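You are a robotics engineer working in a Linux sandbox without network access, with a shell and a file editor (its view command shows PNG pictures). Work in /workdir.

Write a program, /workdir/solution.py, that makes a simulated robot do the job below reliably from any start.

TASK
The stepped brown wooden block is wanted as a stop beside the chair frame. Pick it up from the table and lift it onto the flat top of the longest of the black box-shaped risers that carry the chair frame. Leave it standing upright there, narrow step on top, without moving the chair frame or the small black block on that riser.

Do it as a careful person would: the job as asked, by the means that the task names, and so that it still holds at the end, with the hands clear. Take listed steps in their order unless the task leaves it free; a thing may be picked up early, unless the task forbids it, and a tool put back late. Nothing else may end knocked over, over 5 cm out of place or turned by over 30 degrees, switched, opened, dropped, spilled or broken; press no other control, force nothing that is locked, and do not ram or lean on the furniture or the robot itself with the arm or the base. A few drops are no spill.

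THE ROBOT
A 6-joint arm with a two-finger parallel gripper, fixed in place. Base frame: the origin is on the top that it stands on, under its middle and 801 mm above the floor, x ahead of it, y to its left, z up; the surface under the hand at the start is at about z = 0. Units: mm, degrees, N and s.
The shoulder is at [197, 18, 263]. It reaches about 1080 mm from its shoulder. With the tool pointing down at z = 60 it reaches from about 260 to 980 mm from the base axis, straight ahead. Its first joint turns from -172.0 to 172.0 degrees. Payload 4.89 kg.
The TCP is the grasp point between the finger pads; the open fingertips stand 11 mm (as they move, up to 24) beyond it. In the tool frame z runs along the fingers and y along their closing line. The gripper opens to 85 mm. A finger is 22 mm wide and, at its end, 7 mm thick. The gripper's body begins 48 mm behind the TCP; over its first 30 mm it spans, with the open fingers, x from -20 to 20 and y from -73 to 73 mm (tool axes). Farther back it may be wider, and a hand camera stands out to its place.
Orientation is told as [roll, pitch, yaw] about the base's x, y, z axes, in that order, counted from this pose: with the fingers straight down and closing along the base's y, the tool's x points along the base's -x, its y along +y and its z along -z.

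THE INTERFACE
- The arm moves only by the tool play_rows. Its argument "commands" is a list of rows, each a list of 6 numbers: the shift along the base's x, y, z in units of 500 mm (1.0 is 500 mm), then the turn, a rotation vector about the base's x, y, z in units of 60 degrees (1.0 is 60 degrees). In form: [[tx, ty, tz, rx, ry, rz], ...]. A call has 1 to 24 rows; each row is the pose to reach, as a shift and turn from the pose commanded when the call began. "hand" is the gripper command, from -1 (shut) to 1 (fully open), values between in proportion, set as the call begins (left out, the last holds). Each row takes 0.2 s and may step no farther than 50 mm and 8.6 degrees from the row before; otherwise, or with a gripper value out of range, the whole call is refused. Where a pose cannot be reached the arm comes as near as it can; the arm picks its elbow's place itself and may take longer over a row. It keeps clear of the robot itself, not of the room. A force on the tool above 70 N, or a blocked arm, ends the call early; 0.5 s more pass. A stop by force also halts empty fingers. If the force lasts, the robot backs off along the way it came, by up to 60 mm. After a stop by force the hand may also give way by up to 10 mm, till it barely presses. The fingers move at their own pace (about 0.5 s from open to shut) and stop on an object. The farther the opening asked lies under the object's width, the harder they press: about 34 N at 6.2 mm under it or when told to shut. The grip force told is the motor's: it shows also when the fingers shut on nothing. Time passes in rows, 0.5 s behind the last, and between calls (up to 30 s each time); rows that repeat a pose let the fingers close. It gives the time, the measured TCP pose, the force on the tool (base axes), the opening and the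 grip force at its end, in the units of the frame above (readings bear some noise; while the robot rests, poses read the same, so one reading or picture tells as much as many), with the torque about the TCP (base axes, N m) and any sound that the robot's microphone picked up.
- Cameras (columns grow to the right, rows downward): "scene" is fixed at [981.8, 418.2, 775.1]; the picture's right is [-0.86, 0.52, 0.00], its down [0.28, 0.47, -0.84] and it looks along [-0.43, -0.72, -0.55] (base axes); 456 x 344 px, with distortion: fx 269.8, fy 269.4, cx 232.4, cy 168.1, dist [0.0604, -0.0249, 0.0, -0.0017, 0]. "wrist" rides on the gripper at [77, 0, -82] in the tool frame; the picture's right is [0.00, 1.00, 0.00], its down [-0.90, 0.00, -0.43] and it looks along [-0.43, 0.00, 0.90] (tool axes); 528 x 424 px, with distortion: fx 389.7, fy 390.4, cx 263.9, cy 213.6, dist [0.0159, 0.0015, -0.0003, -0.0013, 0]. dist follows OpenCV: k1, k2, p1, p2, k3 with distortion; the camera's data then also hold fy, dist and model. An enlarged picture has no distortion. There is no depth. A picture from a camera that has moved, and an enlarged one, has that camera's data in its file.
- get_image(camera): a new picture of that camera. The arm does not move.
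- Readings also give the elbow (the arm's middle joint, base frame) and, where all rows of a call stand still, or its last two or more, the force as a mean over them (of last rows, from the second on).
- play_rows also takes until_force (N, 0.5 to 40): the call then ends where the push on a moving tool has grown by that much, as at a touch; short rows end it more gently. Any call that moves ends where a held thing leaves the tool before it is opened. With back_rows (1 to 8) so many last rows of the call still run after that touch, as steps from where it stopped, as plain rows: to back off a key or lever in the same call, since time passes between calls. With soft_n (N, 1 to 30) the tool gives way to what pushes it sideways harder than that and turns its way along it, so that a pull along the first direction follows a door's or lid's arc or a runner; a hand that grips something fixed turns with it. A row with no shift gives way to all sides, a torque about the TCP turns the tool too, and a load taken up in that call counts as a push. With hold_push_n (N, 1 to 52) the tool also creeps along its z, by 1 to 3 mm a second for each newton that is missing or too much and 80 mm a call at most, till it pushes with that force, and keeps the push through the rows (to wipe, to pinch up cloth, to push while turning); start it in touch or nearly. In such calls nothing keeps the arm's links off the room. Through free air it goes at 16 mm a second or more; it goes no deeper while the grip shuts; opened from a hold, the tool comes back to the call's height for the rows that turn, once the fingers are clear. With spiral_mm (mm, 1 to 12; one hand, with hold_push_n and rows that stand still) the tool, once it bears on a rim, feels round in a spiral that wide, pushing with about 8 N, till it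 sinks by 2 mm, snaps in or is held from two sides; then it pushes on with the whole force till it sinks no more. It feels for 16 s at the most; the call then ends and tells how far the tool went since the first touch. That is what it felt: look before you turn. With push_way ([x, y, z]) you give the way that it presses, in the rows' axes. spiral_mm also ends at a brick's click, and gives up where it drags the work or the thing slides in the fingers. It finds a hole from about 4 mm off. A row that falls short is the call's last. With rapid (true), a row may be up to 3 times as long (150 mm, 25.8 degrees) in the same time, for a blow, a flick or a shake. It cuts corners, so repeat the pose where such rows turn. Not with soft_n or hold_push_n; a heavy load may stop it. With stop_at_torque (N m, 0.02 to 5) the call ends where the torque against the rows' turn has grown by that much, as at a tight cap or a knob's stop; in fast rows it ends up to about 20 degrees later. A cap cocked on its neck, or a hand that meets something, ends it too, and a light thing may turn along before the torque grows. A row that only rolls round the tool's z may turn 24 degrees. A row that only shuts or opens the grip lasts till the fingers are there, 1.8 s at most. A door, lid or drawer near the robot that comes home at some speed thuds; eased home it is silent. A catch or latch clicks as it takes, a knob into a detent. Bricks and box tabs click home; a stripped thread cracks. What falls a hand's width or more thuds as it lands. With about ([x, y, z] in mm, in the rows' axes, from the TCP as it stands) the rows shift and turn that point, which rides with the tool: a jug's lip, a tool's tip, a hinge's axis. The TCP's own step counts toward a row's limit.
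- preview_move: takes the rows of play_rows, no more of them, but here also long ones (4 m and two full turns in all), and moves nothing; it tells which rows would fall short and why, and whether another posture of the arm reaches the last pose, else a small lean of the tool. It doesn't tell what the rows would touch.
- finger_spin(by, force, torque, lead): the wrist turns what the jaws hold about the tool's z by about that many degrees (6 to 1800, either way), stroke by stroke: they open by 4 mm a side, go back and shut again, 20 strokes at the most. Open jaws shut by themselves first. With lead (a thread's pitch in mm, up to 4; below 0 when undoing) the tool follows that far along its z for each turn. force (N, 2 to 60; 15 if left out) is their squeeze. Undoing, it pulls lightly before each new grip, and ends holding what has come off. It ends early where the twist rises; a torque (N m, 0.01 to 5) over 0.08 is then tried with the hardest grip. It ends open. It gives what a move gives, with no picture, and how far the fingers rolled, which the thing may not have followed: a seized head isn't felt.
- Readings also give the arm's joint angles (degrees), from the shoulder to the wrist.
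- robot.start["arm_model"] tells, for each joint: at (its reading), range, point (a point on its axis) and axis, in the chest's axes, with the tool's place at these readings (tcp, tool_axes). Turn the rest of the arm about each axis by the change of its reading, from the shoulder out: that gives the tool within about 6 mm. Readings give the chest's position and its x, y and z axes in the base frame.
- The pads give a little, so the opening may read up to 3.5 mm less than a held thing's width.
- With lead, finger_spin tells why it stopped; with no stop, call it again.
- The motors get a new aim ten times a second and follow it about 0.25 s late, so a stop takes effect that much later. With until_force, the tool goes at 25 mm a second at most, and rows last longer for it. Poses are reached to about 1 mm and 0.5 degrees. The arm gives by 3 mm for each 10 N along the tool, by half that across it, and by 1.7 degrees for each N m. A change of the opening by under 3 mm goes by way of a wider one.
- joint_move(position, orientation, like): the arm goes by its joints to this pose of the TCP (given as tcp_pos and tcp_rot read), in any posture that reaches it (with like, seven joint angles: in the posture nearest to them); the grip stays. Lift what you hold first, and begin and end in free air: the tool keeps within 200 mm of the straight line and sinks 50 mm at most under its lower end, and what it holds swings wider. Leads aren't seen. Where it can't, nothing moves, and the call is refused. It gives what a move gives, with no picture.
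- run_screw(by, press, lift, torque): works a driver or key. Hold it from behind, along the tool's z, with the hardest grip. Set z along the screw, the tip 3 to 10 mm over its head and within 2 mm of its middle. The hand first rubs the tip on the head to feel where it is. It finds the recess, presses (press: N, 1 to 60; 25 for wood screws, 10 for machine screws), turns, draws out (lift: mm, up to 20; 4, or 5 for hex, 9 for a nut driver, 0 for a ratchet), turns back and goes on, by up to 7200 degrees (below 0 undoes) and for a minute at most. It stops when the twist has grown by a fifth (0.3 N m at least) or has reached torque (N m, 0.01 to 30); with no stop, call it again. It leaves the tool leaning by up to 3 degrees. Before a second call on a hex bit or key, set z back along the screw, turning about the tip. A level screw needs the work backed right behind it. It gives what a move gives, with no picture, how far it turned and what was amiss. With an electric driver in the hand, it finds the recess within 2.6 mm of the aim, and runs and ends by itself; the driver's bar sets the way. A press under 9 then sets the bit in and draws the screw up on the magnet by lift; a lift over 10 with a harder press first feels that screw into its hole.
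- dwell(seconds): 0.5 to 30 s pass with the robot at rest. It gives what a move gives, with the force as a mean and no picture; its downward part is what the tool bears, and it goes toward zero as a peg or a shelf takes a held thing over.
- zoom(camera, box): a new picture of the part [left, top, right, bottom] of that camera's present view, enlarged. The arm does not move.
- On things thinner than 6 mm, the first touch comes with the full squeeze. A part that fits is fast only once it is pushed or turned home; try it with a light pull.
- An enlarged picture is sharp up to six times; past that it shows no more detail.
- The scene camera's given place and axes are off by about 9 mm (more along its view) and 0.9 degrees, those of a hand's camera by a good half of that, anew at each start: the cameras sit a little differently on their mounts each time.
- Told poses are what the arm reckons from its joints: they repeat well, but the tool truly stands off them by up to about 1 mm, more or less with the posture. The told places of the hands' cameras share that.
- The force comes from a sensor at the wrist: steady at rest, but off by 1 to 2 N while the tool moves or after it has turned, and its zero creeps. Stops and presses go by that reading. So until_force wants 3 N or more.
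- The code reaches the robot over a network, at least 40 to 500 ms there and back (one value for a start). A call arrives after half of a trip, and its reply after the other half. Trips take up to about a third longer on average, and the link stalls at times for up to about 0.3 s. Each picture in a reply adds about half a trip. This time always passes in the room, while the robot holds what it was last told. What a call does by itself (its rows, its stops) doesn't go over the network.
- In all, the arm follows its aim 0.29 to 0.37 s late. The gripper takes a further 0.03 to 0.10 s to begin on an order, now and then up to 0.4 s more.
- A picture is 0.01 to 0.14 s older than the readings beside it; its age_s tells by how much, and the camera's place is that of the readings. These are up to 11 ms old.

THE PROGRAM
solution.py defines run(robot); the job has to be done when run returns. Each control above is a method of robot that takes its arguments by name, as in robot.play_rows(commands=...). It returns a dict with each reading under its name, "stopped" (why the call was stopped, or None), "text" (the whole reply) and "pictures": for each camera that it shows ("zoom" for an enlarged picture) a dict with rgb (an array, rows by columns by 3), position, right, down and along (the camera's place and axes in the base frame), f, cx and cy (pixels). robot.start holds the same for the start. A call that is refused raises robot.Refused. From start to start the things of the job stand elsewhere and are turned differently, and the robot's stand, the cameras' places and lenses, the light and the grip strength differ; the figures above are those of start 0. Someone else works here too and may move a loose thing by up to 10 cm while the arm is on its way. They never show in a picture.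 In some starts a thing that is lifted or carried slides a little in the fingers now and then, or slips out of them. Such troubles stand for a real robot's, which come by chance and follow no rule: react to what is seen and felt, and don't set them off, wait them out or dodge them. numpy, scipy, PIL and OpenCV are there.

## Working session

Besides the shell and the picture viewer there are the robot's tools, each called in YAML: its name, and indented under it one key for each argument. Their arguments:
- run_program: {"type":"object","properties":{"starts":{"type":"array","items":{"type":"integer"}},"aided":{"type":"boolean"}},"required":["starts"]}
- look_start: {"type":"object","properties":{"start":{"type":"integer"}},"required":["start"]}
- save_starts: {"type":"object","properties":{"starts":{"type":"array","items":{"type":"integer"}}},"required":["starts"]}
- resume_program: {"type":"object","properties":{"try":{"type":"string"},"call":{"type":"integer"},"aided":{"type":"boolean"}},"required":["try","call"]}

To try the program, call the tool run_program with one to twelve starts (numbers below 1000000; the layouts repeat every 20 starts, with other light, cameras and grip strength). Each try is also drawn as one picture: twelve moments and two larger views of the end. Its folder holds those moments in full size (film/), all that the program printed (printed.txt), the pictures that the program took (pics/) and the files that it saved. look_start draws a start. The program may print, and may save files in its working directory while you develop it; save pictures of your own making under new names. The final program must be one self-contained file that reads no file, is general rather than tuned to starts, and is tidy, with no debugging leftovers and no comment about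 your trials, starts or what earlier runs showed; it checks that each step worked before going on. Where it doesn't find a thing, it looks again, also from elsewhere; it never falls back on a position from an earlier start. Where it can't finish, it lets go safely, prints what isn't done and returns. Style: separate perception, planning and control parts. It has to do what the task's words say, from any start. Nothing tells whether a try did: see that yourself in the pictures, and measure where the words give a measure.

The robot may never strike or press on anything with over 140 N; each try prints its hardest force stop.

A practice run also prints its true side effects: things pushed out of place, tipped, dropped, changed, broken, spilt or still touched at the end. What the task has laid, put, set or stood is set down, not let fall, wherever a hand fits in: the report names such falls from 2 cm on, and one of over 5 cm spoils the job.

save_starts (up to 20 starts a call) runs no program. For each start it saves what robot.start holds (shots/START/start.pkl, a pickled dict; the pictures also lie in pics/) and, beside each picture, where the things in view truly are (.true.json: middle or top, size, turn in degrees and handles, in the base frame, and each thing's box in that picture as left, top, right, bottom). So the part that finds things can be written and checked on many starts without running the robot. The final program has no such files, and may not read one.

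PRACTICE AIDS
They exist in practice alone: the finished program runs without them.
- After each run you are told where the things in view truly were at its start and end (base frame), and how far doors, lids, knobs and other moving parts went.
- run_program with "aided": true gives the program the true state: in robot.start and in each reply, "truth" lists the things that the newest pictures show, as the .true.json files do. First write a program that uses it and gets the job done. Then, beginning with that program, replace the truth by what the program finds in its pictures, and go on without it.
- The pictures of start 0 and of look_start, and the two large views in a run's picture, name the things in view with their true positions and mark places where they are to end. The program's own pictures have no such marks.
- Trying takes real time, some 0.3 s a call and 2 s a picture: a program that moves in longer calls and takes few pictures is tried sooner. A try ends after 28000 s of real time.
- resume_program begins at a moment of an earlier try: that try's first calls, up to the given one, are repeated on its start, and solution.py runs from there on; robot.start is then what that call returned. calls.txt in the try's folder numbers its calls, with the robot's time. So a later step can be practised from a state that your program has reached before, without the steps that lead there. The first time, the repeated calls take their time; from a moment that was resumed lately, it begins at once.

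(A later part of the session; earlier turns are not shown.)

run_program:
  starts: [428312,690553,257794,913035,384276,761517,139758,546999,872101,305654,658886,990423]

```text
start 428312: the program ran to its end; ended at 84 s after 34 calls; force stops 0; side effects: none; picture: runs/042_start428312/film.png
truly, at the start (base frame, mm): stepped wooden block middle [488.0, 18.0, 37.0], turned 96.0 degrees; long riser top top [346.0, -559.0, 159.0], turned 135.0 degrees; chair frame middle [374.0, -681.0, 366.0], turned 146.0 degrees; long stop block middle [368.0, -540.0, 178.0], turned 149.0 degrees; long riser block middle [286.0, -585.0, 80.0], turned 135.0 degrees
truly, at the end (base frame, mm): stepped wooden block middle [278.0, -494.0, 197.0], turned 15.0 degrees; long riser top top [346.0, -559.0, 159.0], turned 135.0 degrees; chair frame middle [374.0, -681.0, 366.0], turned 146.0 degrees; long stop block middle [368.0, -540.0, 178.0], turned 149.0 degrees; long riser block middle [286.0, -585.0, 80.0], turned 135.0 degrees
The block rests upright; it is to go upright to [278.0, -493.0, 197.0].
Done: the block stands upright on the long riser, beside the chair frame.

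start 690553: the program ran to its end; ended at 85 s after 36 calls; force stops 0; side effects: none; picture: runs/042_start690553/film.png
truly, at the start (base frame, mm): stepped wooden block middle [491.0, 88.0, 37.0], turned -44.0 degrees; long riser top top [382.0, -523.0, 159.0], turned 135.0 degrees; chair frame middle [409.0, -646.0, 366.0], turned 146.0 degrees; long stop block middle [403.0, -505.0, 178.0], turned 149.0 degrees; long spacer block middle [318.0, 177.0, 25.0], turned 135.0 degrees
truly, at the end (base frame, mm): stepped wooden block middle [321.0, -463.0, 197.0], turned -175.0 degrees; long riser top top [382.0, -523.0, 159.0], turned 135.0 degrees; chair frame middle [409.0, -646.0, 366.0], turned 146.0 degrees; long stop block middle [403.0, -505.0, 178.0], turned 149.0 degrees; long riser block middle [321.0, -550.0, 80.0], turned 135.0 degrees
The block rests upright; it is to go upright to [318.0, -463.0, 197.0].
Done: the block stands upright on the long riser, beside the chair frame.

start 257794: the program ran to its end; ended at 107 s after 36 calls; force stops 0; side effects: none; picture: runs/042_start257794/film.png
truly, at the start (base frame, mm): stepped wooden block middle [501.0, 153.0, 37.0], turned -93.0 degrees; long riser top top [417.0, -488.0, 159.0], turned 135.0 degrees; chair frame middle [444.0, -611.0, 366.0], turned 146.0 degrees; long stop block middle [438.0, -470.0, 178.0], turned 149.0 degrees; long spacer block middle [354.0, 212.0, 25.0], turned 135.0 degrees
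truly, at the end (base frame, mm): stepped wooden block middle [348.0, -424.0, 197.0], turned -165.0 degrees; long riser top top [417.0, -488.0, 159.0], turned 135.0 degrees; chair frame middle [444.0, -611.0, 366.0], turned 146.0 degrees; long stop block middle [438.0, -470.0, 178.0], turned 149.0 degrees; long riser block middle [356.0, -515.0, 80.0], turned 135.0 degrees
The block rests upright; it is to go upright to [349.0, -424.0, 197.0].
Done: the block stands upright on the long riser, beside the chair frame.

start 913035: the program ran to its end; ended at 94 s after 34 calls; force stops 0; side effects: none; picture: runs/042_start913035/film.png
truly, at the start (base frame, mm): stepped wooden block middle [547.0, 9.0, 37.0], turned -34.0 degrees; long riser top top [417.0, -488.0, 159.0], turned 135.0 degrees; chair frame middle [444.0, -611.0, 366.0], turned 146.0 degrees; long stop block middle [438.0, -470.0, 178.0], turned 149.0 degrees; long riser block middle [356.0, -515.0, 80.0], turned 135.0 degrees
truly, at the end (base frame, mm): stepped wooden block middle [351.0, -423.0, 197.0], turned -165.0 degrees; long riser top top [417.0, -488.0, 159.0], turned 135.0 degrees; chair frame middle [444.0, -611.0, 366.0], turned 146.0 degrees; long stop block middle [438.0, -470.0, 178.0], turned 149.0 degrees; long riser block middle [356.0, -515.0, 80.0], turned 135.0 degrees
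The block rests upright; it is to go upright to [348.0, -423.0, 197.0].
Done: the block stands upright on the long riser, beside the chair frame.

start 384276: the program ran to its end; ended at 195 s after 76 calls; force stops 0; side effects: none; picture: runs/042_start384276/film.png
truly, at the start (base frame, mm): stepped wooden block middle [368.0, -208.0, 37.0], turned -164.0 degrees; long riser top top [-40.0, 300.0, 159.0], turned 0.0 degrees; chair frame middle [-146.0, 367.0, 366.0], turned 11.0 degrees; long stop block middle [-42.0, 272.0, 178.0], turned 14.0 degrees
truly, at the end (base frame, mm): stepped wooden block middle [48.0, 314.0, 197.0], turned -178.0 degrees; long riser top top [-40.0, 300.0, 159.0], turned 0.0 degrees; chair frame middle [-146.0, 367.0, 366.0], turned 11.0 degrees; long stop block middle [-42.0, 272.0, 178.0], turned 14.0 degrees; long riser block middle [-16.0, 362.0, 80.0], turned 0.0 degrees
The block rests upright; it is to go upright to [47.0, 297.0, 197.0].
Setback: the block slipped from its grip.
The block rests upright; it is to go upright to [47.0, 315.0, 197.0].
Setback: the block has slid in the fingers and needs a new grip.
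The block rests upright; it is to go upright to [47.0, 315.0, 197.0].
Done: the block stands upright on the long riser, beside the chair frame.

start 761517: the program ran to its end; ended at 108 s after 39 calls; force stops 0; side effects: none; picture: runs/042_start761517/film.png
truly, at the start (base frame, mm): stepped wooden block middle [402.0, -154.0, 37.0], turned 37.0 degrees; long riser top top [-40.0, 300.0, 159.0], turned 0.0 degrees; chair frame middle [-146.0, 367.0, 366.0], turned 11.0 degrees; long stop block middle [-42.0, 272.0, 178.0], turned 14.0 degrees; long spacer block middle [500.0, -150.0, 25.0], turned 0.0 degrees
truly, at the end (base frame, mm): stepped wooden block middle [50.0, 314.0, 197.0], turned -178.0 degrees; chair frame middle [-146.0, 367.0, 366.0], turned 11.0 degrees; long stop block middle [-42.0, 272.0, 178.0], turned 14.0 degrees; long riser block middle [-16.0, 362.0, 80.0], turned 0.0 degrees
The block rests upright; it is to go upright to [50.0, 315.0, 197.0].
Done: the block stands upright on the long riser, beside the chair frame.

start 139758: the program ran to its end; ended at 105 s after 36 calls; force stops 0; side effects: none; picture: runs/042_start139758/film.png
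truly, at the start (base frame, mm): stepped wooden block middle [563.0, 51.0, 37.0], turned -177.0 degrees; long riser top top [382.0, -523.0, 159.0], turned 135.0 degrees; chair frame middle [409.0, -646.0, 366.0], turned 146.0 degrees; long stop block middle [403.0, -505.0, 178.0], turned 149.0 degrees; long riser block middle [321.0, -550.0, 80.0], turned 135.0 degrees
truly, at the end (base frame, mm): stepped wooden block middle [315.0, -458.0, 197.0], turned 15.0 degrees; long riser top top [382.0, -523.0, 159.0], turned 135.0 degrees; chair frame middle [409.0, -646.0, 366.0], turned 146.0 degrees; long stop block middle [403.0, -505.0, 178.0], turned 149.0 degrees; long riser block middle [321.0, -550.0, 80.0], turned 135.0 degrees
The block rests upright; it is to go upright to [313.0, -458.0, 197.0].
Done: the block stands upright on the long riser, beside the chair frame.

start 546999: the program ran to its end; ended at 98 s after 35 calls; force stops 0; side effects: none; picture: runs/042_start546999/film.png
truly, at the start (base frame, mm): stepped wooden block middle [465.0, 6.0, 37.0], turned -63.0 degrees; long riser top top [311.0, -523.0, 159.0], turned 135.0 degrees; chair frame middle [338.0, -646.0, 366.0], turned 146.0 degrees; long stop block middle [332.0, -505.0, 178.0], turned 149.0 degrees; long riser block middle [250.0, -550.0, 80.0], turned 135.0 degrees
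truly, at the end (base frame, mm): stepped wooden block middle [243.0, -458.0, 197.0], turned -164.0 degrees; long riser top top [311.0, -523.0, 159.0], turned 135.0 degrees; chair frame middle [338.0, -646.0, 366.0], turned 146.0 degrees; long stop block middle [332.0, -505.0, 178.0], turned 149.0 degrees; long riser block middle [250.0, -550.0, 80.0], turned 135.0 degrees
The block rests upright; it is to go upright to [243.0, -457.0, 197.0].
Done: the block stands upright on the long riser, beside the chair frame.

start 872101: the program ran to its end; ended at 107 s after 38 calls; force stops 0; side effects: none; picture: runs/042_start872101/film.png
truly, at the start (base frame, mm): stepped wooden block middle [367.0, -181.0, 37.0], turned -117.0 degrees; long riser top top [-40.0, 300.0, 159.0], turned 0.0 degrees; chair frame middle [-146.0, 367.0, 366.0], turned 11.0 degrees; long stop block middle [-42.0, 272.0, 178.0], turned 14.0 degrees; long spacer block middle [500.0, -150.0, 25.0], turned 0.0 degrees
truly, at the end (base frame, mm): stepped wooden block middle [50.0, 315.0, 197.0], turned -3.0 degrees; long riser top top [-40.0, 300.0, 159.0], turned 0.0 degrees; chair frame middle [-146.0, 367.0, 366.0], turned 11.0 degrees; long stop block middle [-42.0, 272.0, 178.0], turned 14.0 degrees; long riser block middle [-16.0, 362.0, 80.0], turned 0.0 degrees
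The block rests upright; it is to go upright to [51.0, 315.0, 197.0].
Done: the block stands upright on the long riser, beside the chair frame.

start 305654: the program ran to its end; ended at 83 s after 36 calls; force stops 0; side effects: none; picture: runs/042_start305654/film.png
truly, at the start (base frame, mm): stepped wooden block middle [501.0, 153.0, 37.0], turned -93.0 degrees; long riser top top [417.0, -488.0, 159.0], turned 135.0 degrees; chair frame middle [444.0, -611.0, 366.0], turned 146.0 degrees; long stop block middle [438.0, -470.0, 178.0], turned 149.0 degrees; long spacer block middle [354.0, 212.0, 25.0], turned 135.0 degrees
truly, at the end (base frame, mm): stepped wooden block middle [347.0, -421.0, 197.0], turned -165.0 degrees; long riser top top [417.0, -488.0, 159.0], turned 135.0 degrees; chair frame middle [444.0, -611.0, 366.0], turned 146.0 degrees; long stop block middle [438.0, -470.0, 178.0], turned 149.0 degrees; long riser block middle [356.0, -515.0, 80.0], turned 135.0 degrees
The block rests upright; it is to go upright to [348.0, -420.0, 197.0].
Done: the block stands upright on the long riser, beside the chair frame.

start 658886: the program ran to its end; ended at 150 s after 58 calls; force stops 0; side effects: none; picture: runs/042_start658886/film.png
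truly, at the start (base frame, mm): stepped wooden block middle [301.0, -230.0, 37.0], turned -152.0 degrees; long riser top top [-40.0, 300.0, 159.0], turned 0.0 degrees; chair frame middle [-146.0, 367.0, 366.0], turned 11.0 degrees; long stop block middle [-42.0, 272.0, 178.0], turned 14.0 degrees; long spacer block middle [500.0, -150.0, 25.0], turned 0.0 degrees
truly, at the end (base frame, mm): stepped wooden block middle [50.0, 313.0, 197.0], turned -177.0 degrees; chair frame middle [-146.0, 367.0, 366.0], turned 11.0 degrees; long stop block middle [-42.0, 272.0, 178.0], turned 14.0 degrees; long riser block middle [-16.0, 362.0, 80.0], turned 0.0 degrees
The block rests upright; it is to go upright to [48.0, 314.0, 197.0].
Setback: the block slipped from its grip.
The block rests upright; it is to go upright to [48.0, 314.0, 197.0].
Done: the block stands upright on the long riser, beside the chair frame.

start 990423: the program ran to its end; ended at 88 s after 38 calls; force stops 0; side effects: none; picture: runs/042_start990423/film.png
truly, at the start (base frame, mm): stepped wooden block middle [605.0, 109.0, 37.0], turned 49.0 degrees; long riser top top [382.0, -523.0, 159.0], turned 135.0 degrees; chair frame middle [409.0, -646.0, 366.0], turned 146.0 degrees; long stop block middle [403.0, -505.0, 178.0], turned 149.0 degrees
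truly, at the end (base frame, mm): stepped wooden block middle [314.0, -459.0, 197.0], turned 14.0 degrees; long riser top top [382.0, -523.0, 159.0], turned 135.0 degrees; chair frame middle [409.0, -646.0, 366.0], turned 146.0 degrees; long stop block middle [403.0, -505.0, 178.0], turned 149.0 degrees; long riser block middle [321.0, -550.0, 80.0], turned 135.0 degrees
The block rests upright; it is to go upright to [314.0, -459.0, 197.0].
Done: the block stands upright on the long riser, beside the chair frame.
```

```bash
cd /workdir; cmp solution.py runs/042_start990423/solution.py && cmp solution.py runs/041_start610040/solution.py && echo same; for d in runs/04[12]_start*; do f=$d/printed.txt; grep -q Setback $f && echo "$d slid=$(grep -c -E 'has slid|not seen in' $f) out=$(grep -c -E 'left the tool|slipped from' $f) lying=$(grep -c 'rests on its' $f)"; done; echo "arm touches: $(cat runs/04[12]_start*/printed.txt | grep -c 'arm touched')"; echo "done: $(cat runs/04[12]_start*/printed.txt | grep -c '^Done')"; grep -c "did not come" runs/031_start763374/printed.txt
```

```text
same
runs/041_start193263 slid=1 out=1 lying=0
runs/041_start236486 slid=1 out=4 lying=5
runs/041_start471004 slid=2 out=2 lying=0
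runs/041_start582968 slid=1 out=0 lying=0
runs/041_start610040 slid=2 out=0 lying=0
runs/042_start384276 slid=1 out=1 lying=0
runs/042_start658886 slid=0 out=1 lying=0
arm touches: 0
done: 24
37
```

View /workdir/runs/041_start236486/film.png

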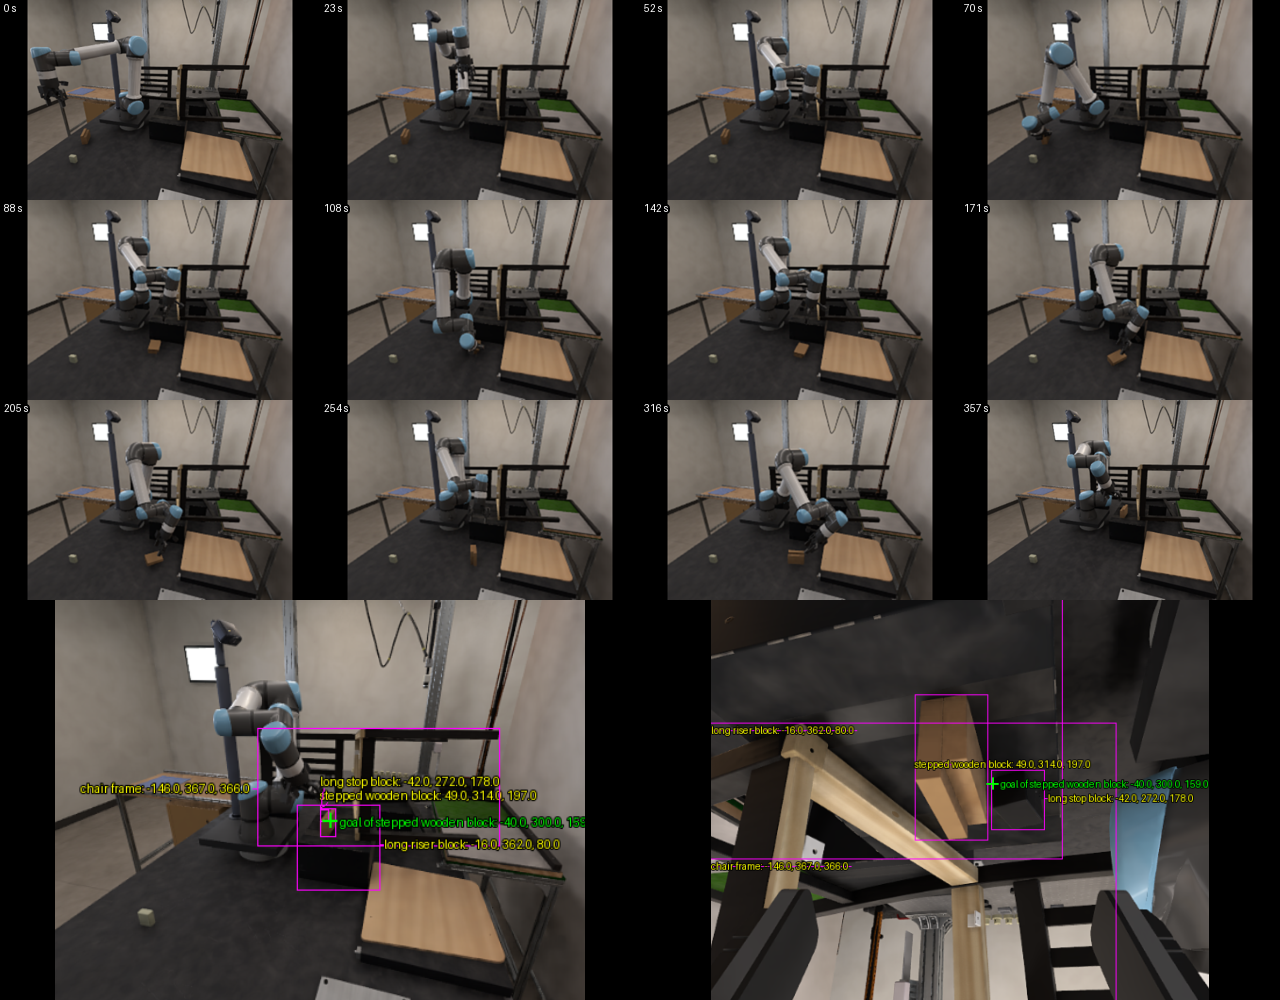

